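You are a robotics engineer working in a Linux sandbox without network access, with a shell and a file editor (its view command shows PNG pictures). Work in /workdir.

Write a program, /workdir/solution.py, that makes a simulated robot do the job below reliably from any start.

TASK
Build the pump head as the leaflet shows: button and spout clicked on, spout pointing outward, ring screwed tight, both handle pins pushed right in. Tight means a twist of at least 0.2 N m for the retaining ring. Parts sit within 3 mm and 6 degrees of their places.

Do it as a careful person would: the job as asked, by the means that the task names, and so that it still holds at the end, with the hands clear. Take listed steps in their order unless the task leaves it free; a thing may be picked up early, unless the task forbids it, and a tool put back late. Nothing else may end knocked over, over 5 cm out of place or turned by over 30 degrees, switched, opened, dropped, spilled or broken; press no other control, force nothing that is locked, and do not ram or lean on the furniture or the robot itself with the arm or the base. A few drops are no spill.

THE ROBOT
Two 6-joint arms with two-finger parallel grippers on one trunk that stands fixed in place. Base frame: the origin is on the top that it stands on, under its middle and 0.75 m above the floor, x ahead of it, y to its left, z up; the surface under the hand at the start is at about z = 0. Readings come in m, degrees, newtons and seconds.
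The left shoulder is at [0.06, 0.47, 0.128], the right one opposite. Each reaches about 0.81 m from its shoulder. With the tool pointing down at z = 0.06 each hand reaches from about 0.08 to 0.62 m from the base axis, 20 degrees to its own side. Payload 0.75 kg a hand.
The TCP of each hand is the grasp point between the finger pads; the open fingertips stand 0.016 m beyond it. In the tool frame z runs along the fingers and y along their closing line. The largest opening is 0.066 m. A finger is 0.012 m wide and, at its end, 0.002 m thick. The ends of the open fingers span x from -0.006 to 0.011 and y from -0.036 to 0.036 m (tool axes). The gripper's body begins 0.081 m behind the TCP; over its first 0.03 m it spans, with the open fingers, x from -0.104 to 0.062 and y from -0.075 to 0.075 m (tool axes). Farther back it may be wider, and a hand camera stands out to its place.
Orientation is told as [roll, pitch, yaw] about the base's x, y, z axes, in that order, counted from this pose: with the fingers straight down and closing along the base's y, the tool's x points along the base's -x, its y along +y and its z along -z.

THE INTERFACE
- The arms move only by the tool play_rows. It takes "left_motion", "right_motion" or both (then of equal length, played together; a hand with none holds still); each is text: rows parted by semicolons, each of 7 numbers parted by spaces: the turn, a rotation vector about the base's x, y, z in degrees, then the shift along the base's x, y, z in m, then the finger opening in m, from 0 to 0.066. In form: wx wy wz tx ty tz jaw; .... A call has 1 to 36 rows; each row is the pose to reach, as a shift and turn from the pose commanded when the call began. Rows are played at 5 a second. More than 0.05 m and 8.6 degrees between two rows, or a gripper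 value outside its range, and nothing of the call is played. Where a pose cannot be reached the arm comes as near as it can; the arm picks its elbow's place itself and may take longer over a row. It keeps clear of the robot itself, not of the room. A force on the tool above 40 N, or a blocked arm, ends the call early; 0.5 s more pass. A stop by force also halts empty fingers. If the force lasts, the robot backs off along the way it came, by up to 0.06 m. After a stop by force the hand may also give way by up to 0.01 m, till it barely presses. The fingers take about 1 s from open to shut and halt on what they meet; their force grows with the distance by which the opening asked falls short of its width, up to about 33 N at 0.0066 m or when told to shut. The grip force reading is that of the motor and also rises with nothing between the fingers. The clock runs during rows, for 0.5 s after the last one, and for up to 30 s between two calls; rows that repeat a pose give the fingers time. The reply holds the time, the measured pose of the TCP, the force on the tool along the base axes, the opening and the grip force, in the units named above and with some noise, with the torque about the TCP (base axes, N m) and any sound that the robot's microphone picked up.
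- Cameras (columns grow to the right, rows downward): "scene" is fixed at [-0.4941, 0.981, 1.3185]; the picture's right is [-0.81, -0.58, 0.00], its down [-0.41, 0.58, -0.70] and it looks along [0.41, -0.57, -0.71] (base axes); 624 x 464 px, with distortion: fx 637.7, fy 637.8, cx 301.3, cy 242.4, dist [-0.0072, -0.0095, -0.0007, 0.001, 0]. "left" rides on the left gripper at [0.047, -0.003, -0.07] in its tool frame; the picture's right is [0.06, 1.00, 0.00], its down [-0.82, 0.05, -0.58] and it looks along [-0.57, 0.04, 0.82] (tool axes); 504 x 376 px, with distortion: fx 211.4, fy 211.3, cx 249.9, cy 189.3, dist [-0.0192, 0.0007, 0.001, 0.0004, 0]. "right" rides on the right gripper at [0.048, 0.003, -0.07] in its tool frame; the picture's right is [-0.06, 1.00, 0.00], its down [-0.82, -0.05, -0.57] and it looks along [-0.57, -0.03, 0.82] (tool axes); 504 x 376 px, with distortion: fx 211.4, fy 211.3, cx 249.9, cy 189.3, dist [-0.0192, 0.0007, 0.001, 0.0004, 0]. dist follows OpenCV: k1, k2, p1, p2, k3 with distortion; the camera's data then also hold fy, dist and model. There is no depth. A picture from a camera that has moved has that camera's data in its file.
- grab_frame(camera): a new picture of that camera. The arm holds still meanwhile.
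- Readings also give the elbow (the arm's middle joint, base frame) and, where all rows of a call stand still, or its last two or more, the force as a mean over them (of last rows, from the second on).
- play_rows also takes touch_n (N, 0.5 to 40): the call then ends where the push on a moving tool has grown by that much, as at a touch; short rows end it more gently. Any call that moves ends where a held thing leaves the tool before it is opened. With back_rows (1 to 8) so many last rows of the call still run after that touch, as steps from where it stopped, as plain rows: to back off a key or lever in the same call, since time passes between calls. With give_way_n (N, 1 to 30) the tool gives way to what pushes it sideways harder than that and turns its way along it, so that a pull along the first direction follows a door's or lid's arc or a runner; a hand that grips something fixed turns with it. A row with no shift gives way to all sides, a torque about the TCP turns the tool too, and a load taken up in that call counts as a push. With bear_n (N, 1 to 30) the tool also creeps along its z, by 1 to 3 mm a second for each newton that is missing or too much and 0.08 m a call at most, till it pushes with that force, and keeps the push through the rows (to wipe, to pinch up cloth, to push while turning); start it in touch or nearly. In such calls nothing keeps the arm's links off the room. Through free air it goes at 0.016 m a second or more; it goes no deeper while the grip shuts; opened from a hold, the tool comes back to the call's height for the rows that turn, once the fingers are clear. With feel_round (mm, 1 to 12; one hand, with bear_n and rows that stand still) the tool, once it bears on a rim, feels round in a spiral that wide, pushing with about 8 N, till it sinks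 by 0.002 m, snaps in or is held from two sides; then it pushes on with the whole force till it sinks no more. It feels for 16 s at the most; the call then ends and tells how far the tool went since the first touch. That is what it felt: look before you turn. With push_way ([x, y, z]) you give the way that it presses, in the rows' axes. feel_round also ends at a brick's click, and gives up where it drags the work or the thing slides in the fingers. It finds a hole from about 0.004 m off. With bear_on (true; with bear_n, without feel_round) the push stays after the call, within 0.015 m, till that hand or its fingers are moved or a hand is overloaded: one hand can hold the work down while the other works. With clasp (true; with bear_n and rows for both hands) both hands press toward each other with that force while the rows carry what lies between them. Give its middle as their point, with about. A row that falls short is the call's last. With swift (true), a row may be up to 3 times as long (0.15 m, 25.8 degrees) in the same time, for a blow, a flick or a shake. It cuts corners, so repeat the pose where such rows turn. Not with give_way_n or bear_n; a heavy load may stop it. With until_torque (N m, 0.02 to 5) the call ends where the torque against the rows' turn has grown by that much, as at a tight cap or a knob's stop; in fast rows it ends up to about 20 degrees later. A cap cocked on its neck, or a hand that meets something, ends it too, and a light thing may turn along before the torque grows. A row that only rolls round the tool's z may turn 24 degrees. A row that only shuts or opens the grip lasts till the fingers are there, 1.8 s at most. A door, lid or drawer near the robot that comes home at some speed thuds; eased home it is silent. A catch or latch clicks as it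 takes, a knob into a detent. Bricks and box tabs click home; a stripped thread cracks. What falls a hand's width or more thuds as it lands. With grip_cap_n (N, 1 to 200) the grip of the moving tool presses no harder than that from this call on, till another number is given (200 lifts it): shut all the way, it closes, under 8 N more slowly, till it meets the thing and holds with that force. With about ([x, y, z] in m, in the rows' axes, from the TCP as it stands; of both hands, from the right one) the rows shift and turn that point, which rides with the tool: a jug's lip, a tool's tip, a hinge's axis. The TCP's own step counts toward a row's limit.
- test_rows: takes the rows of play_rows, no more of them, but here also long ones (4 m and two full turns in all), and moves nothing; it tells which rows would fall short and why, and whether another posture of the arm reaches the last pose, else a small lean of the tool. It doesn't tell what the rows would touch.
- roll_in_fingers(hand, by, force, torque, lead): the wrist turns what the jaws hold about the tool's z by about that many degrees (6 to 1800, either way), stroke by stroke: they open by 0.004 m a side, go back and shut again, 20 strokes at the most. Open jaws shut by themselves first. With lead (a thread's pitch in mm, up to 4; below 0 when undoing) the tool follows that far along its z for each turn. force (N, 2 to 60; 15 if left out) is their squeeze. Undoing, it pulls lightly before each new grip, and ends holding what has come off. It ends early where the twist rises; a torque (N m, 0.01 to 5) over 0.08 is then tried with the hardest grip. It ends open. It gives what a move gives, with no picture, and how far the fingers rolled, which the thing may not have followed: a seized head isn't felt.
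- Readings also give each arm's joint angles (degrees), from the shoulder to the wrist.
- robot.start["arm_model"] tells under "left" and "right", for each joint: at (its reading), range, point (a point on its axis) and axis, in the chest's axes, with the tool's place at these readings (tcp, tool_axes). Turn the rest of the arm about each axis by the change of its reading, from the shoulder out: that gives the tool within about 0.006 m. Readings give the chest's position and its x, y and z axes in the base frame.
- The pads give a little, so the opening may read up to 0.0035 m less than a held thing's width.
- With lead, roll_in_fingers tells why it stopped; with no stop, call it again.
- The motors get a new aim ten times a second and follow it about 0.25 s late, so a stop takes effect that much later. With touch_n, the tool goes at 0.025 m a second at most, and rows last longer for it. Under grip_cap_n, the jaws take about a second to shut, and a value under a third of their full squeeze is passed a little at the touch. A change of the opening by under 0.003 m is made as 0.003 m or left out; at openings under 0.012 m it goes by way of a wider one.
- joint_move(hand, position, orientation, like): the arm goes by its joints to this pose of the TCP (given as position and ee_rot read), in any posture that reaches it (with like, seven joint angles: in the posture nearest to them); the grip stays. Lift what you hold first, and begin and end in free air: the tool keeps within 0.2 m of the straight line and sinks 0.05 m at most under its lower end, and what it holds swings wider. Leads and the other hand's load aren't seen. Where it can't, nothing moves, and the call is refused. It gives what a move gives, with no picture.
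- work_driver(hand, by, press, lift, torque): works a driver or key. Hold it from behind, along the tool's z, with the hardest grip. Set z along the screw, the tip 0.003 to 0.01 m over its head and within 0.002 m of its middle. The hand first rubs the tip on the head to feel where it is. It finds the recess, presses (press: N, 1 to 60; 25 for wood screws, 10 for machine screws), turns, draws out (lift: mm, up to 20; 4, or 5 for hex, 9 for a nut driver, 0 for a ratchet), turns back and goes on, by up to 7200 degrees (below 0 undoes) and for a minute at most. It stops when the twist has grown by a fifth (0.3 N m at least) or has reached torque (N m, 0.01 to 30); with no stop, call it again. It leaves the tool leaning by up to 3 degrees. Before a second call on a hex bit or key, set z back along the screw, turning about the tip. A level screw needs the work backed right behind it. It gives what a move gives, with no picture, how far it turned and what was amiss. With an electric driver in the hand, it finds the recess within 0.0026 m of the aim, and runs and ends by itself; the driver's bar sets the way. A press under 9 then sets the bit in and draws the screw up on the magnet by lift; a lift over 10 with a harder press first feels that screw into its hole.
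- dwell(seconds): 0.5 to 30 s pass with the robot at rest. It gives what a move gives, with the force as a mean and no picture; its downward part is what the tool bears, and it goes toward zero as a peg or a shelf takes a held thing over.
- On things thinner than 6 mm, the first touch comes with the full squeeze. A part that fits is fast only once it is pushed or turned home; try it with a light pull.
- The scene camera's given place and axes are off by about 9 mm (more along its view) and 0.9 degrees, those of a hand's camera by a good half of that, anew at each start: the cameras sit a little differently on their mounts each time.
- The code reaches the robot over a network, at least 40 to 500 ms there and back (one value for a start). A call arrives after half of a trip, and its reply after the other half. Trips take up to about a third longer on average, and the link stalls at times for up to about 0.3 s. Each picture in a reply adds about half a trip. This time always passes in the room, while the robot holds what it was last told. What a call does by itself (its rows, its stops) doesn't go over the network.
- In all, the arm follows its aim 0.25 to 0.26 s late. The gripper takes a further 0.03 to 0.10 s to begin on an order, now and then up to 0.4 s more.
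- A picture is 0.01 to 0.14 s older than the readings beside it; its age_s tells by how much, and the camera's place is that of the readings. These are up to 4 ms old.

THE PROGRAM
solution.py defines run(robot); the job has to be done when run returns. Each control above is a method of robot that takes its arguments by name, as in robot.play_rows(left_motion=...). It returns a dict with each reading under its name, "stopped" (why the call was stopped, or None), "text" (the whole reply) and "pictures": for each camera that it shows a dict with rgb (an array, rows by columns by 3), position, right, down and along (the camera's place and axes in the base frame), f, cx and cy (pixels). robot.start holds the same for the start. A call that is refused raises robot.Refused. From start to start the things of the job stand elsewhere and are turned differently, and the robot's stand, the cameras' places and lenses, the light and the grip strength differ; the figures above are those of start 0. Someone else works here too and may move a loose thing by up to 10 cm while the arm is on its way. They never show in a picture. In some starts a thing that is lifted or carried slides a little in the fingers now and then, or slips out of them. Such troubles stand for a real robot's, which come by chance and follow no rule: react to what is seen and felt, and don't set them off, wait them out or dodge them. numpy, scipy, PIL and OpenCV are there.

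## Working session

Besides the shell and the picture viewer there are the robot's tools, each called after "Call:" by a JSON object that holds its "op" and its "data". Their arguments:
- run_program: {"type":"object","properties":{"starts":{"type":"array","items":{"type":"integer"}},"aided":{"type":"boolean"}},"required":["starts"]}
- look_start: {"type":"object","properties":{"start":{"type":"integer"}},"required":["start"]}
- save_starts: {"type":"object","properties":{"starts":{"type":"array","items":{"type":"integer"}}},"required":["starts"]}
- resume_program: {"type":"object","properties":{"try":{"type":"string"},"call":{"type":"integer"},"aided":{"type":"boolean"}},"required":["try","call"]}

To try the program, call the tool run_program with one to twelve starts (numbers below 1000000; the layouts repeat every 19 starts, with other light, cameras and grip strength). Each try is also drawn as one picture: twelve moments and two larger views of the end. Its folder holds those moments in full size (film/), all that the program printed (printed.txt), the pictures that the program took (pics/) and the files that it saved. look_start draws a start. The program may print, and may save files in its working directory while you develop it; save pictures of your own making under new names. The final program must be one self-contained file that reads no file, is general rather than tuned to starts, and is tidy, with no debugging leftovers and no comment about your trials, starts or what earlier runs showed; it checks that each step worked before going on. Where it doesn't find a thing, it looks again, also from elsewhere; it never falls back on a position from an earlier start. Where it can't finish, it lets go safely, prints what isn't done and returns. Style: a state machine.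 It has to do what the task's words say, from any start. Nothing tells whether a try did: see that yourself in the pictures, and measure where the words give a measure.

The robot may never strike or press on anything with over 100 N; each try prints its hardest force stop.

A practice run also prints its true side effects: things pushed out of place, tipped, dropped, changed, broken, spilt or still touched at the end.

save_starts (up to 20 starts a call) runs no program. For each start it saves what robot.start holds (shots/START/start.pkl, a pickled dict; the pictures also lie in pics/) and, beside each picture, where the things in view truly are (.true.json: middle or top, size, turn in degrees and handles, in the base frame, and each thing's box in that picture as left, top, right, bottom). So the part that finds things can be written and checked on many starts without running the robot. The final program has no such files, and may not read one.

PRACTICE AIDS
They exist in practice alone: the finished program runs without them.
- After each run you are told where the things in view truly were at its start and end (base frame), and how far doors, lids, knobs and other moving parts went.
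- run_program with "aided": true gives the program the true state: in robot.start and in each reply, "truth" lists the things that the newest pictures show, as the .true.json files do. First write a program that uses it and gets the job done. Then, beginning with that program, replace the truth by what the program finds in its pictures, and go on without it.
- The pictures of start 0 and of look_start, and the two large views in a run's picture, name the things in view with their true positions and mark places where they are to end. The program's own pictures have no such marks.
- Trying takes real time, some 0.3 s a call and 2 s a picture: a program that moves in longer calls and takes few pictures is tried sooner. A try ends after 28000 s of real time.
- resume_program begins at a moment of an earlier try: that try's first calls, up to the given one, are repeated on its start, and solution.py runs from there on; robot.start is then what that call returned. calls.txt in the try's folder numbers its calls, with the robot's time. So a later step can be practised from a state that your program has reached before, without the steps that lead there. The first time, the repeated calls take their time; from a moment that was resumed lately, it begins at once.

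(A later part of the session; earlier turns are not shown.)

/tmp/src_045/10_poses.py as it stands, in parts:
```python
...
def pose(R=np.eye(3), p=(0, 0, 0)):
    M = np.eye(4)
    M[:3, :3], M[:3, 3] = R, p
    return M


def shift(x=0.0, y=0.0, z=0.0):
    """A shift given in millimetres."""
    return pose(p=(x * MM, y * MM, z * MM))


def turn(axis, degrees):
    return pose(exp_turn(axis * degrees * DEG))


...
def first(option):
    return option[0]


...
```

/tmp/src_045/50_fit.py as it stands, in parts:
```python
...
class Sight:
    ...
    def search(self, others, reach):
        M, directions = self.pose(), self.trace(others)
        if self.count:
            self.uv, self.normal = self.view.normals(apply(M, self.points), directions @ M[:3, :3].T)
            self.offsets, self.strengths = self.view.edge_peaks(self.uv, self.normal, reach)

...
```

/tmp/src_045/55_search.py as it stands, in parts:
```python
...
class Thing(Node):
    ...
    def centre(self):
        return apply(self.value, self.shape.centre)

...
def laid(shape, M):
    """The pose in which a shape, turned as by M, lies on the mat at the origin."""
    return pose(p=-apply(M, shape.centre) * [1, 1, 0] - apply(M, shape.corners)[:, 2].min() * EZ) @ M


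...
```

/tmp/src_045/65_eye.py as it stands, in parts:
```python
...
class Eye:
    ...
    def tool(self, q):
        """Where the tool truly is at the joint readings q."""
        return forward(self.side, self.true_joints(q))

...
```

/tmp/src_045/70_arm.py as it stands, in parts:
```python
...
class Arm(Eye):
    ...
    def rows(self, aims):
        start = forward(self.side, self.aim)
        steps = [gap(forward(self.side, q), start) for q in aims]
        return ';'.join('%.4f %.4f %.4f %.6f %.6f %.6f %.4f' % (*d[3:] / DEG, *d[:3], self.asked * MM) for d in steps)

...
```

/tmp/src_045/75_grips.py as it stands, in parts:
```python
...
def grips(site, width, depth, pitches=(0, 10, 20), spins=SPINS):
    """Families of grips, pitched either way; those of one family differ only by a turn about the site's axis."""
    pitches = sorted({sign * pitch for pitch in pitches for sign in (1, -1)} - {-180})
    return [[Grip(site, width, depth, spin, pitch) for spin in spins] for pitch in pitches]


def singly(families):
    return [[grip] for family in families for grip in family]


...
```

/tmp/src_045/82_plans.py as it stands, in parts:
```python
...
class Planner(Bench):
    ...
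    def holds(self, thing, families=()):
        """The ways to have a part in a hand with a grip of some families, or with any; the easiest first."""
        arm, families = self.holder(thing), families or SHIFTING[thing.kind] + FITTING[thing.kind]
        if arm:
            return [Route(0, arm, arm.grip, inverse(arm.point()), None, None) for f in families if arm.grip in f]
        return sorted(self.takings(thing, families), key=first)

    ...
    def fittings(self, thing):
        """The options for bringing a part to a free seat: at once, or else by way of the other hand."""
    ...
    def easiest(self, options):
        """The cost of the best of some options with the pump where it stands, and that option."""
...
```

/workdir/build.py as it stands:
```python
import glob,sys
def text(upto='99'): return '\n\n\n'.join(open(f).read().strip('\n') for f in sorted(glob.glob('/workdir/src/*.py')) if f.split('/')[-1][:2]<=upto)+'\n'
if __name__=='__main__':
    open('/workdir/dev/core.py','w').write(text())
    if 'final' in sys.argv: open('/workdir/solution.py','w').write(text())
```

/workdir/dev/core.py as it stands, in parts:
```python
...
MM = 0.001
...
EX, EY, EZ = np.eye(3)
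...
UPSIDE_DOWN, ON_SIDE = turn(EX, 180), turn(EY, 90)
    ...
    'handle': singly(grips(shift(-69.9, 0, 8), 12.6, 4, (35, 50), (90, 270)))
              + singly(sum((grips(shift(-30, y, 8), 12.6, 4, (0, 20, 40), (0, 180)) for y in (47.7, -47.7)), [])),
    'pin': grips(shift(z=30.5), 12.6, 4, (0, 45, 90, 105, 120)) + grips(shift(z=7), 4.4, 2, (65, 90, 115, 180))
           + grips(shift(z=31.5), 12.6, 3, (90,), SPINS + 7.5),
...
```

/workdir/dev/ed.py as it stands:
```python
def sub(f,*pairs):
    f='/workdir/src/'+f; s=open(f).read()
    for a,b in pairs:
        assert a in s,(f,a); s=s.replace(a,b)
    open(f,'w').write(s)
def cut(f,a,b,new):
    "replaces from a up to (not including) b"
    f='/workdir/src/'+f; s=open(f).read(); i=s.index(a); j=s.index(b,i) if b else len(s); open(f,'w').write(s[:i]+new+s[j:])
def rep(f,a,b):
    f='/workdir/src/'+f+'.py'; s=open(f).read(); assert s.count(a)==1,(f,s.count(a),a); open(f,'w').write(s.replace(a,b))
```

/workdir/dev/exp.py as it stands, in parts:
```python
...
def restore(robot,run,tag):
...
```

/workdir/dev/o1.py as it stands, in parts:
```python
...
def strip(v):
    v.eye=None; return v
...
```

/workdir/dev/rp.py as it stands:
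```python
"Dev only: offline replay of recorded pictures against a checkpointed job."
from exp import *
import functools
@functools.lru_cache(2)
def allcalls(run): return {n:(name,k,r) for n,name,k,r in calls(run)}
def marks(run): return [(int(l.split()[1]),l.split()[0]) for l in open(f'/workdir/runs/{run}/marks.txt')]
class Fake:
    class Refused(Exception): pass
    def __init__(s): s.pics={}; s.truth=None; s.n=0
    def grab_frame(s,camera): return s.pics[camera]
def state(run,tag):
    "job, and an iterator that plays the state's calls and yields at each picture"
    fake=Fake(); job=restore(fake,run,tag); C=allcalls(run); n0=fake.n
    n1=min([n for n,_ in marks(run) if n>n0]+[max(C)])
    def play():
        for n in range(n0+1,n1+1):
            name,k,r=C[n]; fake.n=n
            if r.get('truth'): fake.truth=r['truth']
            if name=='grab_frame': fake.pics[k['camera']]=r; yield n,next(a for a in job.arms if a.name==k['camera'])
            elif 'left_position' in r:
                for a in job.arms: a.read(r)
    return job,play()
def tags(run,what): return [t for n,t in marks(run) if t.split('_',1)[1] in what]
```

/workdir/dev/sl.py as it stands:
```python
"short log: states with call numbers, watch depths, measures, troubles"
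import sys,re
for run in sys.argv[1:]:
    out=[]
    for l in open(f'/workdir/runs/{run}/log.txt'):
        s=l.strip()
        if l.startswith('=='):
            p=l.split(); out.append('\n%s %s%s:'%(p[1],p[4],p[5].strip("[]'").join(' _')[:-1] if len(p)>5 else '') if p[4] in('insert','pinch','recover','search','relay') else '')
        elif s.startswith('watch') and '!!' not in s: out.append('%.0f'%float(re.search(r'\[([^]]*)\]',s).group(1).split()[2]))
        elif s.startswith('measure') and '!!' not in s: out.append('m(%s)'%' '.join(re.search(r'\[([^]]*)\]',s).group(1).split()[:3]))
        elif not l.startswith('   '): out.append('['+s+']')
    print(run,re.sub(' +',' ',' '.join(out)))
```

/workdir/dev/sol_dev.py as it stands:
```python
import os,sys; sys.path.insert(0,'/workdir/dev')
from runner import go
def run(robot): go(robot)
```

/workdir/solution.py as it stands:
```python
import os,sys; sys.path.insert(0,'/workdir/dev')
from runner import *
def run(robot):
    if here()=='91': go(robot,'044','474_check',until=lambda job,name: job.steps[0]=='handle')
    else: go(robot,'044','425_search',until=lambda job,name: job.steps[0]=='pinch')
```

```bash
cd /workdir; sed 's/sc \[[^]]*\]//; s/  */ /g' runs/045_start91/log.txt | cut -c1-190 | head -70; echo; sed 's/sc \[[^]]*\]//; s/  */ /g' runs/046_start94/log.txt | cut -c1-190 | head -30
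```

```text
== 474 t 855.8 check ['spout']
 fit housing paint 0.83 at [291. -1. 36.] yaw 179 true (292 1 27 y-89 t0)
 measure spout off [ 0.1 1.3 0.3 0.9 -0.2 -5.4] paint 0.69 true (208 2 37 y-96 t0) | (292 1 27 y-89 t0)
== 476 t None straighten ['spout']
 fit spout paint 0.85 at [208. -0. 34.] yaw 173 true (208 2 37 y-96 t0)
 fit spout paint 0.85 at [208. -0. 36.] yaw 174 true (208 2 37 y-96 t0)
== 497 t 892.8 check ['spout']
 fit housing paint 0.81 at [295. 3. 33.] yaw -174 true (292 5 27 y-83 t0)
 measure spout off [ 1.3 -1. -1.2 0.6 1.1 -13. ] paint 0.75 true (208 -2 37 y-90 t0) | (292 5 27 y-83 t0)
== 503 t None straighten ['spout']
 fit spout paint 0.77 at [207. -6. 32.] yaw -179 true (208 -2 37 y-90 t0)
 fit spout paint 0.85 at [208. -5. 34.] yaw 179 true (208 -2 37 y-90 t0)
== 516 t 929.8 check ['spout']
 fit housing paint 0.80 at [292. 15. 34.] yaw -169 true (289 18 27 y-69 t0)
 measure spout off [ 1.9 1.6 -2.4 -1.4 1.5 7.7] paint 0.63 true (209 -10 37 y-75 t0) | (289 18 27 y-69 t0)
== 523 t None straighten ['spout']
 fit spout paint 0.84 at [209. -12. 29.] yaw -167 true (209 -10 37 y-75 t0)
 fit spout paint 0.82 at [210. -13. 35.] yaw -166 true (209 -10 37 y-75 t0)
== 535 t 966.0 check ['spout']
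 fit housing paint 0.81 at [295. 9. 34.] yaw -165 true (291 9 27 y-74 t0)
 measure spout off [ 1. 0.8 -0.4 0.7 -0.3 -4.5] paint 0.69 true (209 -12 37 y-80 t0) | (291 9 27 y-74 t0)
== 543 t None straighten ['spout']
 fit spout paint 0.84 at [210. -14. 34.] yaw -170 true (209 -12 37 y-80 t0)
 fit spout paint 0.85 at [212. -13. 37.] yaw -171 true (209 -12 37 y-80 t0)
straighten: the fingers closed to 0.0 mm on the spout
== 555 t 1008.0 recover ['spout']
== 560 t 1014.8 check ['spout']
 fit housing paint 0.80 at [296. 9. 33.] yaw -164 true (292 9 27 y-73 t0)
 measure spout off [ 1.3 1. -0.4 0.1 -0.6 -6. ] paint 0.68 true (211 -14 37 y-79 t0) | (292 9 27 y-73 t0)
== 568 t None straighten ['spout']
 fit spout paint 0.81 at [211. -16. 32.] yaw -170 true (211 -14 37 y-79 t0)
 fit spout paint 0.85 at [213. -17. 37.] yaw -170 true (211 -14 37 y-79 t0)
== 584 t 1063.5 check ['spout']
 fit housing paint 0.85 at [294. 13. 33.] yaw -160 true (291 12 27 y-65 t0)
 measure spout off [ 3. 2. -1.3 -1.8 -0.8 0.6] paint 0.71 true (213 -21 37 y-72 t0) | (291 12 27 y-65 t0)

== 425 t 796.1 search ['handle']
 fit housing paint 0.84 at [289. 10. 38.] yaw 29 true (270 2 27 y120 t0)
 locate handle lost False sc 0.53 at [300. -85. 43.] z [-0.68 0.73 -0.01] true (298 -84 43 y-136 t90)
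== 435 t None arrange ['handle']
 fit housing paint 0.82 at [289. 10. 38.] yaw 30 true (270 2 27 y120 t0)
 fit housing paint 0.88 at [289. 10. 38.] yaw 30 true (270 2 27 y120 t0)
 take left housing w 59.8 z [-0.01 0.01 -1. ] held [ 0.3 -0. -0.2 0.1 0.1 0. ]
 fit housing paint 0.87 at [248. 50. 37.] yaw 29 true (229 42 27 y119 t0)
== 456 t None search ['handle']
 fit housing paint 0.76 at [248. 50. 38.] yaw 28 true (229 42 27 y119 t0)
 locate handle lost False sc 0.54 at [300. -85. 43.] z [-0.69 0.72 -0. ] true (298 -84 43 y-136 t90)
== 470 t None arrange ['handle']
== 470 t None fetch ['handle']
== 470 t None relay ['handle']
relay: no grip brings the handle to its place
== 470 t None recover ['handle']
 fit housing paint 0.92 at [248. 49. 38.] yaw 29 true (229 42 27 y119 t0)
== 481 t None search ['handle']
 locate handle lost True sc 0.27 at [300. -85. 43.] z [-0.69 0.72 -0. ] true (298 -84 43 y-136 t90)
search: the handle is nowhere to be seen
== 529 t 1031.7 recover ['handle']
== 531 t 1034.5 search ['handle']
 fit housing paint 0.77 at [248. 49. 38.] yaw 28 true (229 42 27 y119 t0)
 locate handle lost False sc 0.55 at [300. -85. 44.] z [-0.69 0.72 -0. ] true (298 -84 43 y-136 t90)
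== 542 t None arrange ['handle']
== 542 t None fetch ['handle']
== 542 t None relay ['handle']
relay: no grip brings the handle to its place
== 542 t None recover ['handle']
== 544 t 1066.1 search ['handle']
```

```bash
cd /workdir; cp /tmp/src_044/85_hands.py /tmp/src_044/88_fitting.py /tmp/src_044/90_job.py src/; diff -r src /tmp/src_044; python3 build.py; cd dev; export OMP_NUM_THREADS=1 OPENBLAS_NUM_THREADS=1 PYTHONPATH=.:$PYTHONPATH; python3 e11.py 038_start47; cat w1.py; awk '/arrange \[.spout/,/insert \[.spout/' ../runs/038_start47/log.txt | sed 's/  */ /g' | cut -c1-190 | tail -22
```

```text
diff -r src/55_search.py /tmp/src_044/55_search.py
167c167
<         if M[2, 2] > {'handle': -0.02, 'spring': 0, 'bellows': -0.6}.get(sought.kind, -1):     # alike both ways up
---
>         if M[2, 2] > {'handle': 0.5, 'spring': 0, 'bellows': -0.6}.get(sought.kind, -1):     # alike both ways up
diff -r src/65_eye.py /tmp/src_044/65_eye.py
48c48
<         shifts, support = grid((15, 1), (15, 1), (30, 1.5)) * MM, 0
---
>         shifts, support = grid((13, 1), (13, 1), (13, 1.5)) * MM, 0
51,52c51,52
<             edges = apply(M, sight.points[sight.trust > 0]), directions[sight.trust > 0] @ M[:3, :3].T
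<             support += np.hstack([sight.view.support(*edges, some, 2).mean(1) for some in np.array_split(shifts, 8)])
---
>             k = sight.trust > 0
>             support += sight.view.support(apply(M, sight.points[k]), directions[k] @ M[:3, :3].T, shifts, 2).mean(1)
54c54
<         adjust(sights, [tie(self.mount, self.given_mount, [8, 8, 8, 0.35, 0.35, 0.35])], (5, 3, 2))
---
>         adjust(sights, [tie(self.mount, self.given_mount, [5, 5, 5, 0.35, 0.35, 0.35])], (5, 3, 2))
038_start47 | [ -8.1   2.9 -13.5] d=0.0 sc=0.83,0.80 1.8s | [ 0.1 -0.8  5.4] d=0.0 sc=0.68,0.76 1.7s
"Dev only: replays the watches of recorded inserts and compares with the truth."
from rp import *
from w2 import zoom
from multiprocessing import Pool
def errors(job,arm):
    k=job.part.kind; T=true(job.robot,NAME[k]); H=true(job.robot,'housing')
    if not T or not H: return None
    P=job.pump.value; h=apply(P,SHAPES['housing'].centre); est=arm.load.centre()-h
    t=min(T,key=lambda t:np.linalg.norm(np.array(t[0])-H[0][0]-est))
    Rt=turn(EZ,H[0][1]-90)[:3,:3]
    e=(P[:3,:3].T@est-Rt.T@(np.array(t[0])-H[0][0]))/MM
    return e,angle(arm.load.value[:3,2],P[:3,2]),t[2],(heading(P[:3,0])-H[0][1]+90+180)%360-180 if k in ROUND else (heading(arm.load.value[:3,0])-heading(P[:3,0])-t[1]+H[0][1]+180)%360-180
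def one(a):
    run,t=a; job,it=state(run,t); arm=job.option.arm; out=[]; last=None; count=0
    if not arm.load: return out
    if RESET: arm.taken=arm.held=nudge(arm.grip.held,gap(arm.taken,arm.grip.held)*[1,0,1,0,0,0]*(abs(gap(arm.taken,arm.grip.held)[4])<1.5*DEG))
    for t_ in job.fitted:
        if t_.kind=='ring' and job.part.kind!='ring': job.fitted[t_]=shift(z=46.5); job.reshape()
    job.lookout=None
    for n,a in it:
        try:
            if a is arm.other and last==(n-1,arm):
                if count==0: job.fit(job.pump,[a.look()],25,turns=range(-6,7,2))
                GAIN.clear(); t0=time.time(); vs=job.watch(arm,[6,1.5,0.5][min(count,2)]); count+=1; e=errors(job,arm)
                out.append((run[-7:],n,job.part.kind,job.off(arm.load,job.option.seat)[2],e,np.array(SC),np.array(GAIN[-2:]),gap(arm.held,arm.grip.held)/UNITS,time.time()-t0))
                if n in PIC: snap(job,vs,f'/workdir/v/w{n}'); cv2.imwrite(f'/workdir/v/z{n}.png',zoom(job,vs,arm,40,5))
                if count>=MAXN: break
        except Trouble as e: out.append((run,n,str(e))); break
        last=n,a
    return out
GAIN=[]; _im=core.improve
def improve(sights,ties,search,margin,judges):
    s=mean_score(judges); r=_im(sights,ties,search,margin,judges); GAIN.append(mean_score(judges)-s); SC[:]=[x.score for x in sights if x.weight]; return r
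core.improve=improve; SC=[]
RESET=False; MAXN=int(os.environ.get('N',5)); PIC=[int(x) for x in os.environ.get('PIC','').split()]
if __name__=='__main__':
    kinds=[a for a in sys.argv[1:] if a in NAME] or list(NAME); runs=[a for a in sys.argv[1:] if '_start' in a]
    jobs=[(r,t) for r in runs for t in tags(r,['insert']) if restore(None,r,t).part.kind in kinds]
    E=[]
    with Pool(2) as p:
        for out in p.imap(one,jobs):
            for o in out:
                if len(o)==3: print(*o)
                elif o[4] is None: print(*o[:3])
                elif E.append(np.r_[o[4][0],(o[4][1]-o[4][2]),o[4][3]]) or not os.environ.get('Q'): print('%s %d %-7s out %5.1f err %s tilt %4.1f/%d yaw %4.1f sc %s gain %s held %s'%(*o[:4],o[4][0].round(1),*o[4][1:],(o[5]*100).astype(int),(o[6]*100).astype(int),o[7][[0,2,4,5]].round(1)))
    E=abs(np.array(E)); print(len(E),'med',np.median(E,0),'p80',np.percentile(E,80,0),'p95',np.percentile(E,95,0))
 fit spout sc [0.67] paint 0.86 at [259. 146. 7.] yaw 143 true (258 145 7 y-36 t90)
 fit spout sc [0.71 0.65] paint 0.81 at [259. 146. 8.] yaw 143 true (258 145 7 y-36 t90)
 take left spout w 9.5 z [ 0.03 -0.07 -1. ] held [ 2.1 -0. 1.3 -0. -1.1 0.7]
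== 597 t None fetch ['spout']
 fit !! the spout is not where it was spout sc [0.1] paint 0.44 at [349. -94. 84.] yaw 177 true (346 -101 74 y-123 t52)
 take !! the spout is not where it was right spout w 26.0 z [ 0.03 0.75 -0.66] held 
fetch: the spout is not where it was
== 604 t None recover ['spout']
== 612 t 1212.7 search ['spout']
 fit housing sc [0.55 0.51] paint 0.89 at [238. -30. 38.] yaw -25 true (236 -32 27 y65 t0)
 locate spout lost False sc 0.59 at [258. 148. 9.] z [-0.92 -0.39 0.06] true (258 146 7 y-67 t90)
== 625 t None arrange ['spout']
== 625 t None fetch ['spout']
 fit spout sc [0.64] paint 0.81 at [258. 147. 7.] yaw 112 true (258 146 7 y-67 t90)
 fit spout sc [0.63 0.6 ] paint 0.78 at [258. 147. 8.] yaw 113 true (258 146 7 y-67 t90)
 take left spout w 8.6 z [-0.04 -0.07 -1. ] held [ 2.6 -0. -0.2 0.3 -0.4 0.5]
== 636 t None fetch ['spout']
 fit spout sc [0.41] paint 0.63 at [351. -87. 80.] yaw 179 true (349 -94 85 y-87 t49)
 fit spout sc [0.34 0.42] paint 0.67 at [352. -84. 76.] yaw 178 true (349 -94 85 y-87 t49)
 take right spout w 16.5 z [ 0.02 0.72 -0.7 ] held [-0. -0. 0.4 0. 0.5 1. ]
== 652 t None fetch ['spout']
== 652 t None insert ['spout']
```

```bash
cd /workdir/dev; export OMP_NUM_THREADS=1 OPENBLAS_NUM_THREADS=1 PYTHONPATH=.:$PYTHONPATH; PIC="682" N=5 python3 w1.py spout 038_start47 | cut -c1-170; cat w2.py | head -20
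```

```text
start47 666 spout   out  85.0 err [ 1.  -1.5 -0.5] tilt  0.2/2 yaw -5.2 sc [53 27 15 49 20 10] gain [0 0] held [-0.1  0.2  0.4  0.1]
start47 669 spout   out  17.6 err [-0.2 -1.5 -0.8] tilt  0.4/2 yaw -4.9 sc [51 16 15 53  0 24] gain [0 0] held [0.1 0.4 0.6 0. ]
start47 676 spout   out  13.8 err [ 0.6 -2.7 -0.8] tilt  0.4/2 yaw -5.5 sc [49 17 15 49  0 24] gain [0 0] held [ 0.2  0.3  0.6 -0.1]
start47 679 spout   out  14.1 err [-0.3 -3.1 -0.5] tilt  0.3/2 yaw -5.5 sc [48 17 15 47  0 23] gain [0 0] held [ 0.1  0.6  0.5 -0.3]
start47 682 spout   out  14.3 err [ 0.3 -2.8 -1.3] tilt  0.1/2 yaw -5.0 sc [49 13 15 51  0 23] gain [0 0] held [ 0.1  0.4  0.6 -0.2]
5 med [0.34 2.72 0.82 1.74 5.22] p80 [0.64 2.85 0.92 1.81 5.5 ] p95 [0.89 3.06 1.18 1.89 5.52]
"Dev only: zoomed crops about the load of replayed watches."
from lay import draw
from exp import *
def zoom(job,views,arm,size=50,z=6):
    out=[]
    for v in views:
        items=[(t.shape,t.value) for t in (job.pump,arm.load)]+([(sh,arm.pose()@shift(y=sd*arm.opening/2)) for sd,sh in FINGERS.items()] if v.eye.name!=arm.name else [])
        c=v.project(apply(inverse(v.camera.value),arm.load.centre())); x,y=np.clip(c,size,v.size-size).astype(int)
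        for it in ([],items): out.append(draw(v,it,z)[(y-size)*z:(y+size)*z,(x-size)*z:(x+size)*z])
    return np.hstack(out)
```

View /workdir/v/w682.png

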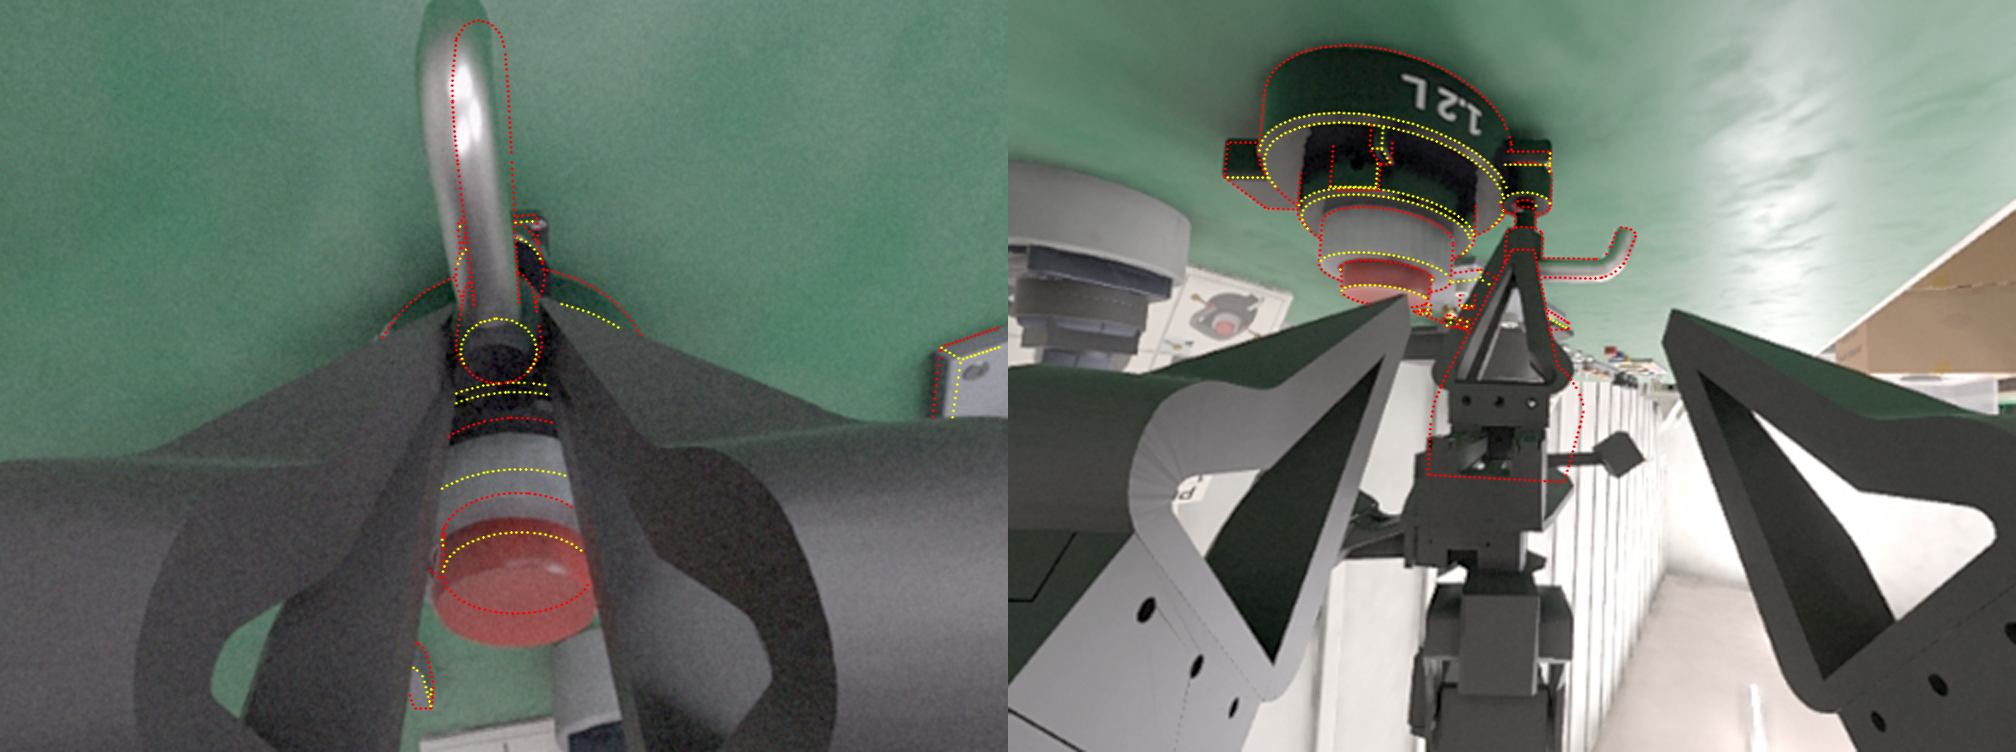

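```bash
cd /workdir; cat > dev/st1.py <<'EOF'
import sys,re,glob,numpy as np
kind=sys.argv[1]; rows=[]
for f in sorted(glob.glob('/workdir/runs/0[34]*/log.txt')):
    run=f.split('/')[-2]
    if run[:3]<'037': continue
    cur=None; W=[]
    for l in open(f):
        if l.startswith('=='): cur=l
        if cur and 'insert' in cur and kind in cur and l.strip().startswith('watch'):
            m=re.search(r'watch (\d+) \[([^]]*)\] sc \[([^]]*)\] true (?:\((.*?)\))?.*\| \((.*?)\)',l)
            if m:
                off=[float(x) for x in m.group(2).split()]; sc=[float(x) for x in m.group(3).split()]
                y=lambda s: float(re.search(r'y(-?\d+)',s).group(1)) if s else np.nan
                if 11<off[2]<22 or kind!='spout': W.append([*sc[:6],*[np.nan]*(6-len(sc)),(y(m.group(4))-y(m.group(5))-off[5]+180)%360-180])
    if W: rows.append((np.median(W,0)[2],run,np.median(W,0)))
for s,run,w in sorted(rows,key=lambda r:r[0])[:int(sys.argv[2])]: print(run[:3],run[9:],(w[:6]*100).round().astype(int),w[6].round(1) if kind in('spout','handle') else '')
print(len(rows),np.median([r[2] for r in rows],0).round(2))
EOF
python3 dev/st1.py spout 50
```

```text
038 47 [48 17 16 50  0 24] 5.1
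044 91 [48 33 17 59  0 35] -4.1
038 49 [57 31 22 62 48  0] 1.8
040 68 [52 35 25 55  0 54] 0.2
040 65 [44 46 26 42  0 50] 1.9
040 64 [41 34 27 46 67  0] 0.9
037 26 [48 42 28 52 86 54] -0.3
043 93 [43 36 28 51  0 44] 0.3
044 92 [51 37 28 50 48 74] -1.2
037 20 [44 37 30 41 66 73] -0.5
040 61 [47 36 31 52 84 53] 2.0
043 85 [46 33 31 61 48 84] 0.1
044 90 [42 43 31 48 44 83] -0.9
037 29 [48 42 32 50 64 59] 2.0
039 58 [40 37 32 47  0 57] 0.2
037 22 [46 40 33 44 44 86] -0.1
040 63 [44 39 33 48 55 25] 1.1
043 86 [50 39 36 55 59 55] 0.5
040 67 [44 46 36 46 76 48] 0.4
043 81 [46 39 36 53 57 45] -1.6
044 94 [51 43 36 60 67  0] 0.8
043 80 [53 44 36 55 86 68] -0.1
044 98 [55 42 36 55 53  0] 1.8
043 87 [50 47 37 57 46  0] -0.0
044 89 [44 39 37 49  0 51] 0.8
040 66 [45 47 38 48 48 88] -0.1
040 69 [49 44 38 53  0 56] 1.0
037 23 [45 41 39 38 56 38] 0.9
043 84 [48 44 40 46 84 37] 0.8
043 88 [50 34 40 56 62  0] -1.9
037 36 [46 45 40 60 62  0] -2.0
043 82 [51 45 41 53 79 48] 0.6
037 25 [42 40 42 46 78 56] 0.3
040 62 [50 38 42 53 82 40] -1.1
037 27 [47 41 43 52 87 64] 0.8
044 104 [39 40 43 55 51 85] 2.7
044 102 [43 44 46 57 52  0] -0.9
038 46 [40 43 46 42 75 43] -0.5
044 96 [42 48 46 50 84 57] -1.5
044 112 [44 47 47 56  0 64] 0.0
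039 56 [44 38 48 48 65 74] 0.2
037 19 [48 45 48 48 85 40] 0.2
037 21 [49 44 48 48 52 81] -1.7
039 57 [48 44 49 55  0 72] -2.0
043 83 [44 46 49 57 48  0] -1.1
042 77 [48 44 52 62  0 67] -0.6
46 [0.47 0.41 0.37 0.52 0.54 0.52 0.2 ]
```

```bash
cd /workdir/dev; export OMP_NUM_THREADS=1 OPENBLAS_NUM_THREADS=1 PYTHONPATH=.:$PYTHONPATH; python3 - <<'EOF'
from ed import *
rep('75_grips','''              + singly(sum((grips(shift(-30, y, 8), 12.6, 4, (0, 20, 40), (0, 180)) for y in (47.7, -47.7)), [])),
''','''              + singly(sum((grips(shift(-30, 47.7 * side, 8), 12.6, 4, (0, 20, 40), (0, 180))
                            + grips(shift(2, 47.7 * side, 7.2) @ ON_SIDE, 13.5, 6, (0, 25), (0, 90, 180, 270))
                            + grips(shift(-69.9, 22 * side, 7.2) @ ON_SIDE, 14.4, 4, (180,), (90, 270))
                            for side in (1, -1)), [])),
''')
EOF
cd ..; python3 build.py; cd dev; cat > t94.py <<'EOF'
from rp import *
np.set_printoptions(precision=2,suppress=True,linewidth=170)
for tag in ('435_arrange','470_fetch'):
  for flip in (0,1,2):
    job=restore(None,'046_start94',tag); t=job.part
    if flip==1: t.value=t.value@shift(z=14.4)@turn(EX,180)
    if flip==2: t.value=pose(p=t.centre()*[1,1,0])@laid(t.shape,t.value@turn(EY,180))
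    t0=time.time(); H=job.holds(t); c,o=job.easiest(job.fittings(t))
    print(tag,flip,len(H),'cost %.1f'%c,'%.0fs'%(time.time()-t0),o and (o.arm.name,o.route.first and (o.route.first.site[:3,3]/MM,o.route.first.tool[:3,2]),o.route.first and o.route.meeting[:3,3]))
EOF
python3 t94.py
```

```text
435_arrange 0 22 cost 7.9 1s ('left', (array([  2. , -47.7,   7.2]), array([-1.,  0., -0.])), array([0.4 , 0.04, 0.12]))
435_arrange 1 26 cost 8.0 1s ('left', (array([  2. , -47.7,   7.2]), array([-1.,  0., -0.])), array([0.4 , 0.04, 0.12]))
435_arrange 2 8 cost 8.8 0s ('left', (array([-69.9,  22. ,   7.2]), array([1., 0., 0.])), array([0.26, 0.13, 0.03]))
470_fetch 0 22 cost inf 0s None
470_fetch 1 26 cost inf 0s None
470_fetch 2 7 cost inf 0s None
```

```bash
cd /workdir; rm -rf /tmp/src_047; cp -r src /tmp/src_047
```

```text
(no output)
```

Call:
{"op": "resume_program", "data": {"try": "044_start94", "call": 425, "aided": true}}

```text
start 94: the program ran to its end; ended at 1215 s after 248 calls; force stops 0; side effects: none; picture: runs/047_start94/film.png
truly, at the start (base frame, m): pump housing middle [0.401, 0.077, 0.027], turned 130.0 degrees; air valve middle [0.115, 0.245, 0.017], turned -129.0 degrees; pump spring middle [0.222, 0.127, 0.017], turned 162.0 degrees; pump bellows middle [0.215, -0.02, 0.023], turned -81.0 degrees; carrying handle middle [0.447, -0.12, 0.008], turned -90.0 degrees; handle pin middle [0.366, 0.296, 0.016], turned 93.0 degrees; handle pin middle [0.366, 0.221, 0.016], turned 93.0 degrees; pump button middle [0.334, -0.135, 0.009], turned 150.0 degrees; retaining ring middle [0.15, -0.142, 0.01], turned 52.0 degrees; pouring spout middle [0.296, 0.35, 0.028], turned -90.0 degrees; leaflet middle [0.62, 0.076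, 0.133], turned -89.0 degrees
truly, at the end (base frame, m): pump housing middle [0.242, 0.02, 0.027], turned -149.0 degrees; carrying handle middle [0.259, -0.009, 0.036], turned 31.0 degrees; handle pin middle [0.29, 0.048, 0.035], turned -142.0 degrees; handle pin middle [0.193, -0.01, 0.035], turned 33.0 degrees; pump button middle [0.242, 0.02, 0.067], turned -22.0 degrees; retaining ring middle [0.242, 0.02, 0.056], turned 29.0 degrees; pouring spout middle [0.199, 0.093, 0.037], turned -149.0 degrees; leaflet middle [0.62, 0.076, 0.133], turned -89.0 degrees
```

```bash
cd /workdir; cat solution.py; sed 's/sc \[[^]]*\]//; s/  */ /g' runs/047_start94/log.txt | grep -v watch | cut -c1-170 | head -40
```

```text
import os,sys; sys.path.insert(0,'/workdir/dev')
from runner import *
def run(robot):
    if here()=='91': go(robot,'044','474_check',until=lambda job,name: job.steps[0]=='handle')
    else: go(robot,'044','425_search',until=lambda job,name: job.steps[0]=='pinch')
== 425 t 796.1 search ['handle']
 fit housing paint 0.84 at [289. 10. 38.] yaw 29 true (270 2 27 y120 t0)
 locate handle lost False sc 0.53 at [300. -85. 43.] z [-0.68 0.73 -0.01] true (298 -84 43 y-136 t90)
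== 435 t None arrange ['handle']
 fit housing paint 0.81 at [289. 10. 38.] yaw 30 true (270 2 27 y120 t0)
 fit housing paint 0.87 at [289. 10. 38.] yaw 30 true (270 2 27 y120 t0)
 take left housing w 59.7 z [-0. 0.01 -1. ] held [-0.5 -0. 0.3 0.2 -0.4 -0.2]
 fit housing paint 0.75 at [241. 22. 37.] yaw -60 true (229 42 27 y29 t0)
== 460 t None fetch ['handle']
 fit handle paint 0.68 at [299. -86. 44.] yaw 53 true (298 -84 43 y-136 t90)
 fit handle paint 0.71 at [299. -86. 44.] yaw 48 true (298 -84 43 y-136 t90)
 take right handle w 14.1 z [-0.01 -0.01 -1. ] held [-0.9 -0. 0.1 0.1 0. 0. ]
== 474 t None fetch ['handle']
 take left handle w 11.2 z [ 0.53 -0.24 -0.82] held [-0.7 -0. 0.3 -0.1 0.1 -0. ]
== 491 t None fetch ['handle']
== 491 t None insert ['handle']
 fit housing paint 0.86 at [241. 24. 37.] yaw -60 true (229 42 27 y29 t0)
 fit housing paint 0.85 at [241. 23. 38.] yaw -60 true (229 42 27 y29 t0)
== 526 t 992.6 check ['handle']
 fit housing paint 0.86 at [241. 20. 38.] yaw -60 true (228 39 27 y29 t0)
 measure handle off [ 0.6 0.7 0.4 0.3 -0.6 -0.3] paint 0.74 true (212 69 36 y-151 t180) | (228 39 27 y29 t0)
== 528 t None arrange ['pin']
== 528 t None fetch ['pin']
 fit pin paint 0.96 at [368. 223. 11.] yaw 1 true (366 296 16 y93 t91) (366 221 16 y93 t91)
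 fit pin paint 0.95 at [368. 222. 15.] yaw 0 true (366 296 16 y93 t91) (366 221 16 y93 t91)
 take left pin w 11.4 z [ 0. 0.12 -0.99] held [-0.2 -0. -0.7 -0.6 -4.1 1.1]
== 542 t None fetch ['pin']
== 542 t None insert ['pin']
 fit housing paint 0.70 at [239. 23. 37.] yaw -61 true (228 39 27 y29 t0)
 fit housing paint 0.70 at [238. 23. 37.] yaw -61 true (228 39 27 y29 t0)
== 592 t 1087.3 check ['pin']
 fit housing paint 0.78 at [234. 13. 37.] yaw -64 true (224 33 27 y25 t0)
 measure pin off [ 0.1 1.2 8.5 -0.5 -0.2 -0.1] paint 0.79 true (366 296 16 y93 t91) (275 57 35 y-149 t93) | (224 33 27 y25 t0)
== 594 t None arrange ['pin']
 fit housing paint 0.84 at [243. 17. 38.] yaw -64 true (224 33 27 y25 t0)
 fit housing paint 0.78 at [243. 17. 38.] yaw -64 true (224 33 27 y25 t0)
 take left housing w 59.5 z [-0. 0.01 -1. ] held [ 0.5 -0. 0.5 0.1 -0.1 -0.2]
 fit housing paint 0.87 at [233. 33. 37.] yaw 120 true (248 22 27 y-151 t0)
== 616 t None fetch ['pin']
 fit pin paint 0.94 at [368. 297. 13.] yaw 0 true (366 296 16 y93 t91) (200 -6 35 y34 t93)
```

View /workdir/runs/047_start94/film.png

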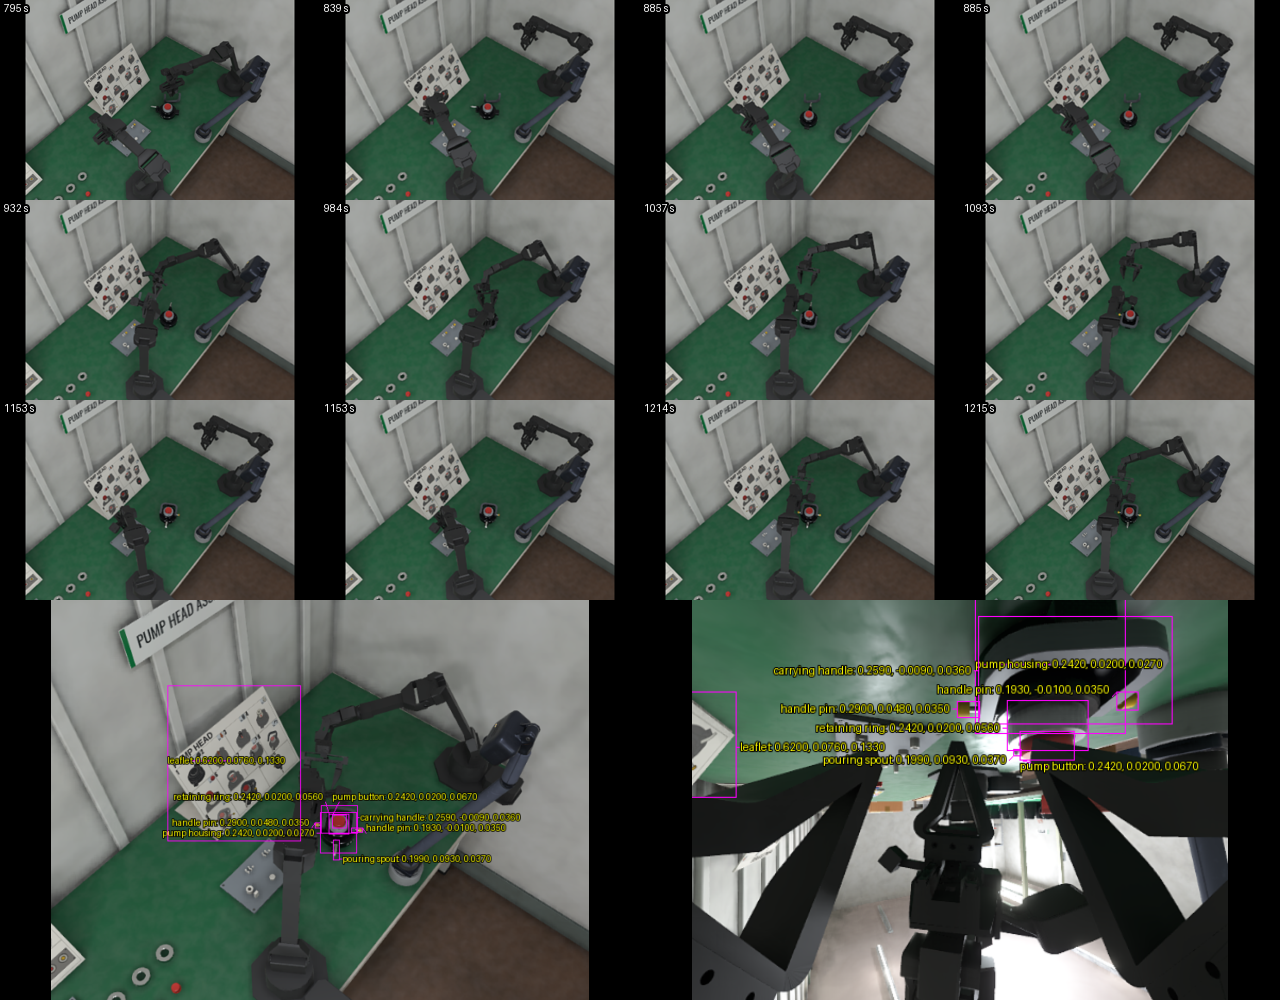

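```bash
cd /workdir; cp dev/sol_dev.py solution.py; grep -h "measure handle" runs/04[34]*/log.txt | grep -o "true ([^)]*)" | awk '{print $4,$6}' | sort | uniq -c; awk '/arrange \[.spout/,/insert \[.spout/' runs/044_start112/log.txt | sed 's/  */ /g' | cut -c1-190 | head -60
```

```text
     19 36 t0)
== 348 t None arrange ['spout']
== 348 t None fetch ['spout']
== 348 t None relay ['spout']
 fit !! the spout is not where it was spout sc [0.39] paint 0.00 at [232. 111. 65.] yaw -110 true (238 342 15 y-32 t90)
 take !! the spout is not where it was left spout w 44.1 z [-0.58 0.09 -0.81] held 
relay: the spout is not where it was
== 351 t None recover ['spout']
== 353 t 657.8 search ['spout']
 fit housing sc [0.46 0.3 0.53] paint 0.88 at [209. 110. 39.] yaw 100 true (206 115 27 y-169 t0)
 locate spout lost False sc 0.34 at [230. 119. 76.] z [ 0.18 -0.37 0.91] true (238 342 15 y-32 t90)
== 365 t None arrange ['spout']
== 365 t None fetch ['spout']
 fit spout sc [0.32] paint 0.53 at [238. 102. 69.] yaw -81 true (238 342 15 y-32 t90)
 fit !! the spout is not where it was spout sc [0.16 0.29] paint 0.46 at [238. 102. 69.] yaw -81 true (238 342 15 y-32 t90)
 take !! the spout is not where it was left spout w 26.1 z [-0.2 0.34 -0.92] held 
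fetch: the spout is not where it was
== 371 t None recover ['spout']
 fit housing sc [0.47 0.49] paint 0.86 at [209. 110. 38.] yaw 100 true (206 115 27 y-169 t0)
== 380 t None search ['spout']
 locate spout lost False sc 0.30 at [242. 333. 18.] z [-0.66 -0.75 0.01] true (238 342 15 y-32 t90)
== 429 t 817.6 arrange ['spout']
 fit housing sc [0.51] paint 0.72 at [209. 109. 38.] yaw 100 true (206 115 27 y-169 t0)
 fit housing sc [0.46 0.51] paint 0.82 at [209. 109. 38.] yaw 100 true (206 115 27 y-169 t0)
 take left housing w 59.7 z [-0. 0.01 -1. ] held [-0.6 -0. 0.1 0.2 0.1 -0.1]
 fit housing sc [0.41] paint 0.83 at [251. -0. 38.] yaw -29 true (248 6 27 y60 t0)
== 447 t None fetch ['spout']
 fit spout sc [0.59] paint 0.77 at [244. 336. 20.] yaw -32 true (238 342 15 y-32 t90)
 fit spout sc [0.59 0.43] paint 0.78 at [244. 336. 19.] yaw -32 true (238 342 15 y-32 t90)
 take left spout w 8.7 z [-0.1 0.18 -0.98] held [ 0.5 -0. 0.7 1.8 0.8 -2.1]
== 458 t None fetch ['spout']
fetch: the spout is not where it was
== 460 t 882.5 recover ['spout']
== 465 t 889.0 search ['spout']
 fit housing sc [0.46 0.5 0.48] paint 0.79 at [251. 0. 39.] yaw -30 true (248 6 27 y60 t0)
 locate spout lost False sc 0.65 at [362. 71. 9.] z [ 0.78 -0.62 0.02] true (360 79 7 y52 t90)
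== 480 t None arrange ['spout']
== 480 t None fetch ['spout']
 fit spout sc [0.58] paint 0.81 at [364. 72. 5.] yaw -127 true (360 79 7 y52 t90)
 fit spout sc [0.48 0.57] paint 0.70 at [363. 72. 6.] yaw -127 true (360 79 7 y52 t90)
 take !! there is no room for this grip on the spout left spout w 18.0 z [ 0.08 0.08 -0.99] held 
fetch: there is no room for this grip on the spout
== 489 t None recover ['spout']
== 491 t 957.3 arrange ['spout']
== 491 t 957.3 fetch ['spout']
 fit spout sc [0.55] paint 0.81 at [364. 71. 6.] yaw -127 true (360 79 7 y52 t90)
 fit spout sc [0.53 0.31] paint 0.77 at [363. 72. 7.] yaw -128 true (360 79 7 y52 t90)
 take left spout w 8.4 z [ 0.13 0.09 -0.99] held [ 0.8 0. 0.5 -0.9 -0. -0.6]
== 501 t None fetch ['spout']
 take right spout w 16.5 z [-0. 0.74 -0.68] held [ 0.5 -0. 0.2 0. 0.2 -0.7]
== 521 t None fetch ['spout']
== 521 t None insert ['spout']
```

```bash
cd /workdir; awk '/arrange \[.spout/,/insert \[.spout/' runs/044_start96/log.txt | sed 's/  */ /g' | cut -c1-190 | head -40; cd dev; export PYTHONPATH=.:$PYTHONPATH; python3 sl.py 044_start92 | tail -8
```

```text
== 387 t None arrange ['spout']
== 387 t None fetch ['spout']
== 387 t None relay ['spout']
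 fit spout sc [0.54] paint 0.82 at [294. 334. 15.] yaw -22 true (291 333 15 y-24 t90)
 fit spout sc [0.56 0.42] paint 0.83 at [294. 334. 15.] yaw -23 true (291 333 15 y-24 t90)
 take !! there is no room for this grip on the spout left spout w 18.2 z [ 0.21 -0. -0.98] held 
relay: there is no room for this grip on the spout
== 395 t None recover ['spout']
== 397 t 813.0 arrange ['spout']
== 397 t 813.0 fetch ['spout']
 fit spout sc [0.5] paint 0.88 at [294. 334. 17.] yaw -23 true (291 333 15 y-24 t90)
 fit spout sc [0.51 0.46] paint 0.82 at [295. 334. 16.] yaw -23 true (291 333 15 y-24 t90)
 take left spout w 9.1 z [-0.07 0. -1. ] held [ -1.7 -0. 1.5 -14.9 3. 1.7]
== 407 t None fetch ['spout']
 take right spout w 16.7 z [ 0. 0.76 -0.65] held [ 0.9 -0.1 -0.1 -0.5 -1. -3.1]
== 425 t None fetch ['spout']
== 425 t None insert ['spout']
579 relay pin: 
599 insert pin: 44 32 27 22 18 25 26 27 26 20 14 8 m(0.1 0.7 7.3) 
698 insert pin: 34 32 26 27 22 16 26 27 27 22 27 22 14 12 13 13 12 12 m(1. -1.6 12.3) [arrange: the housing is not where it was] 
795 recover pinch: 
800 search pinch: 
837 pinch pinch: m(-0.7 0.4 2.1) m(1.2 -0.4 0.2) [pinch: a pin still stands out by 2 mm] 
884 recover pinch: 
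886 pinch pinch: m(-0.8 0.2 0.5) m(0. -0.5 0.2) [The pump head is built.]
```

```bash
cd /workdir; cat > dev/st2.py <<'EOF'
"survey detections against the truth: weak or wrong ones"
import sys,re,glob,numpy as np,collections
S=collections.defaultdict(list)
for f in sorted(glob.glob('/workdir/runs/0[345]*/log.txt')):
    run=f.split('/')[-2]
    if run[:3]<sys.argv[1]: continue
    for i,l in enumerate(open(f)):
        if l.startswith('==') and 'survey' not in l: break
        m=re.search(r'locate (\w+) lost (\w+) sc (\S+) at \[([^]]*)\].*true (.*)',l)
        if m:
            at=np.array([float(x) for x in m.group(4).split()]); T=[np.array([float(x) for x in t.split()[:3]]) for t in re.findall(r'\((.*?)\)',m.group(5))]
            d=min([np.linalg.norm((at-t)[:2]) for t in T] or [-1]); sc=float(m.group(3)); S[m.group(1)].append(sc)
            if m.group(2)=='True' or d>25 or (m.group(1)=='spout' and sc<0.4): print(run,m.group(1),m.group(2),sc,at,m.group(5)[:60])
for k,v in S.items(): print(k,len(v),np.percentile(v,[0,10,50]).round(2))
EOF
python3 dev/st2.py 040; grep -n "spout" runs/044_start112/log.txt | head -5 | cut -c1-200
```

```text
040_start65 pin False 0.54 [269. 172.  15.] (266 246 16 y93 t91)
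040_start66 pin False 0.51 [  83. -295.   15.] (84 -221 16 y-87 t91)
040_start69 pin False 0.52 [368. 225.  15.] (366 296 16 y93 t91)
043_start80 pin False 0.54 [372. 171.  17.] (366 246 16 y93 t91)
043_start84 spout False 0.26 [199. 302.  21.] (182 279 15 y151 t90)
043_start87 pin False 0.54 [320. 225.  16.] (316 296 16 y93 t91)
043_start87 spout False 0.36 [168. 329.   9.] (164 327 7 y-130 t90)
043_start93 spout False 0.3 [241. 332.  17.] (238 342 15 y-32 t90)
044_start112 spout True 0.25 [21.  0. 18.] (238 342 15 y-32 t90)
044_start90 pin False 0.37 [363. 174.  17.] (366 246 16 y93 t91)
044_start96 spout False 0.29 [293. 330.  12.] (291 333 15 y-24 t90)
tray 32 [0.48 0.54 0.58]
housing 32 [0.27 0.32 0.38]
handle 32 [0.46 0.52 0.57]
ring 32 [0.58 0.62 0.69]
button 32 [0.45 0.54 0.62]
bellows 32 [0.48 0.53 0.65]
valve 32 [0.53 0.56 0.63]
pin 64 [0.37 0.46 0.52]
spout 32 [0.25 0.31 0.52]
spring 32 [0.5  0.54 0.6 ]
11:    locate spout lost True sc 0.25 at [21.  0. 18.] z [0. 0. 1.] true (238 342 15 y-32 t90)
106:== 336 t None search ['spout']
108:    locate spout lost False sc 0.32 at [232. 111.  65.] z [ 0.6  -0.34 -0.72] true (238 342 15 y-32 t90)
109:== 348 t None arrange ['spout']
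110:== 348 t None fetch ['spout']
```

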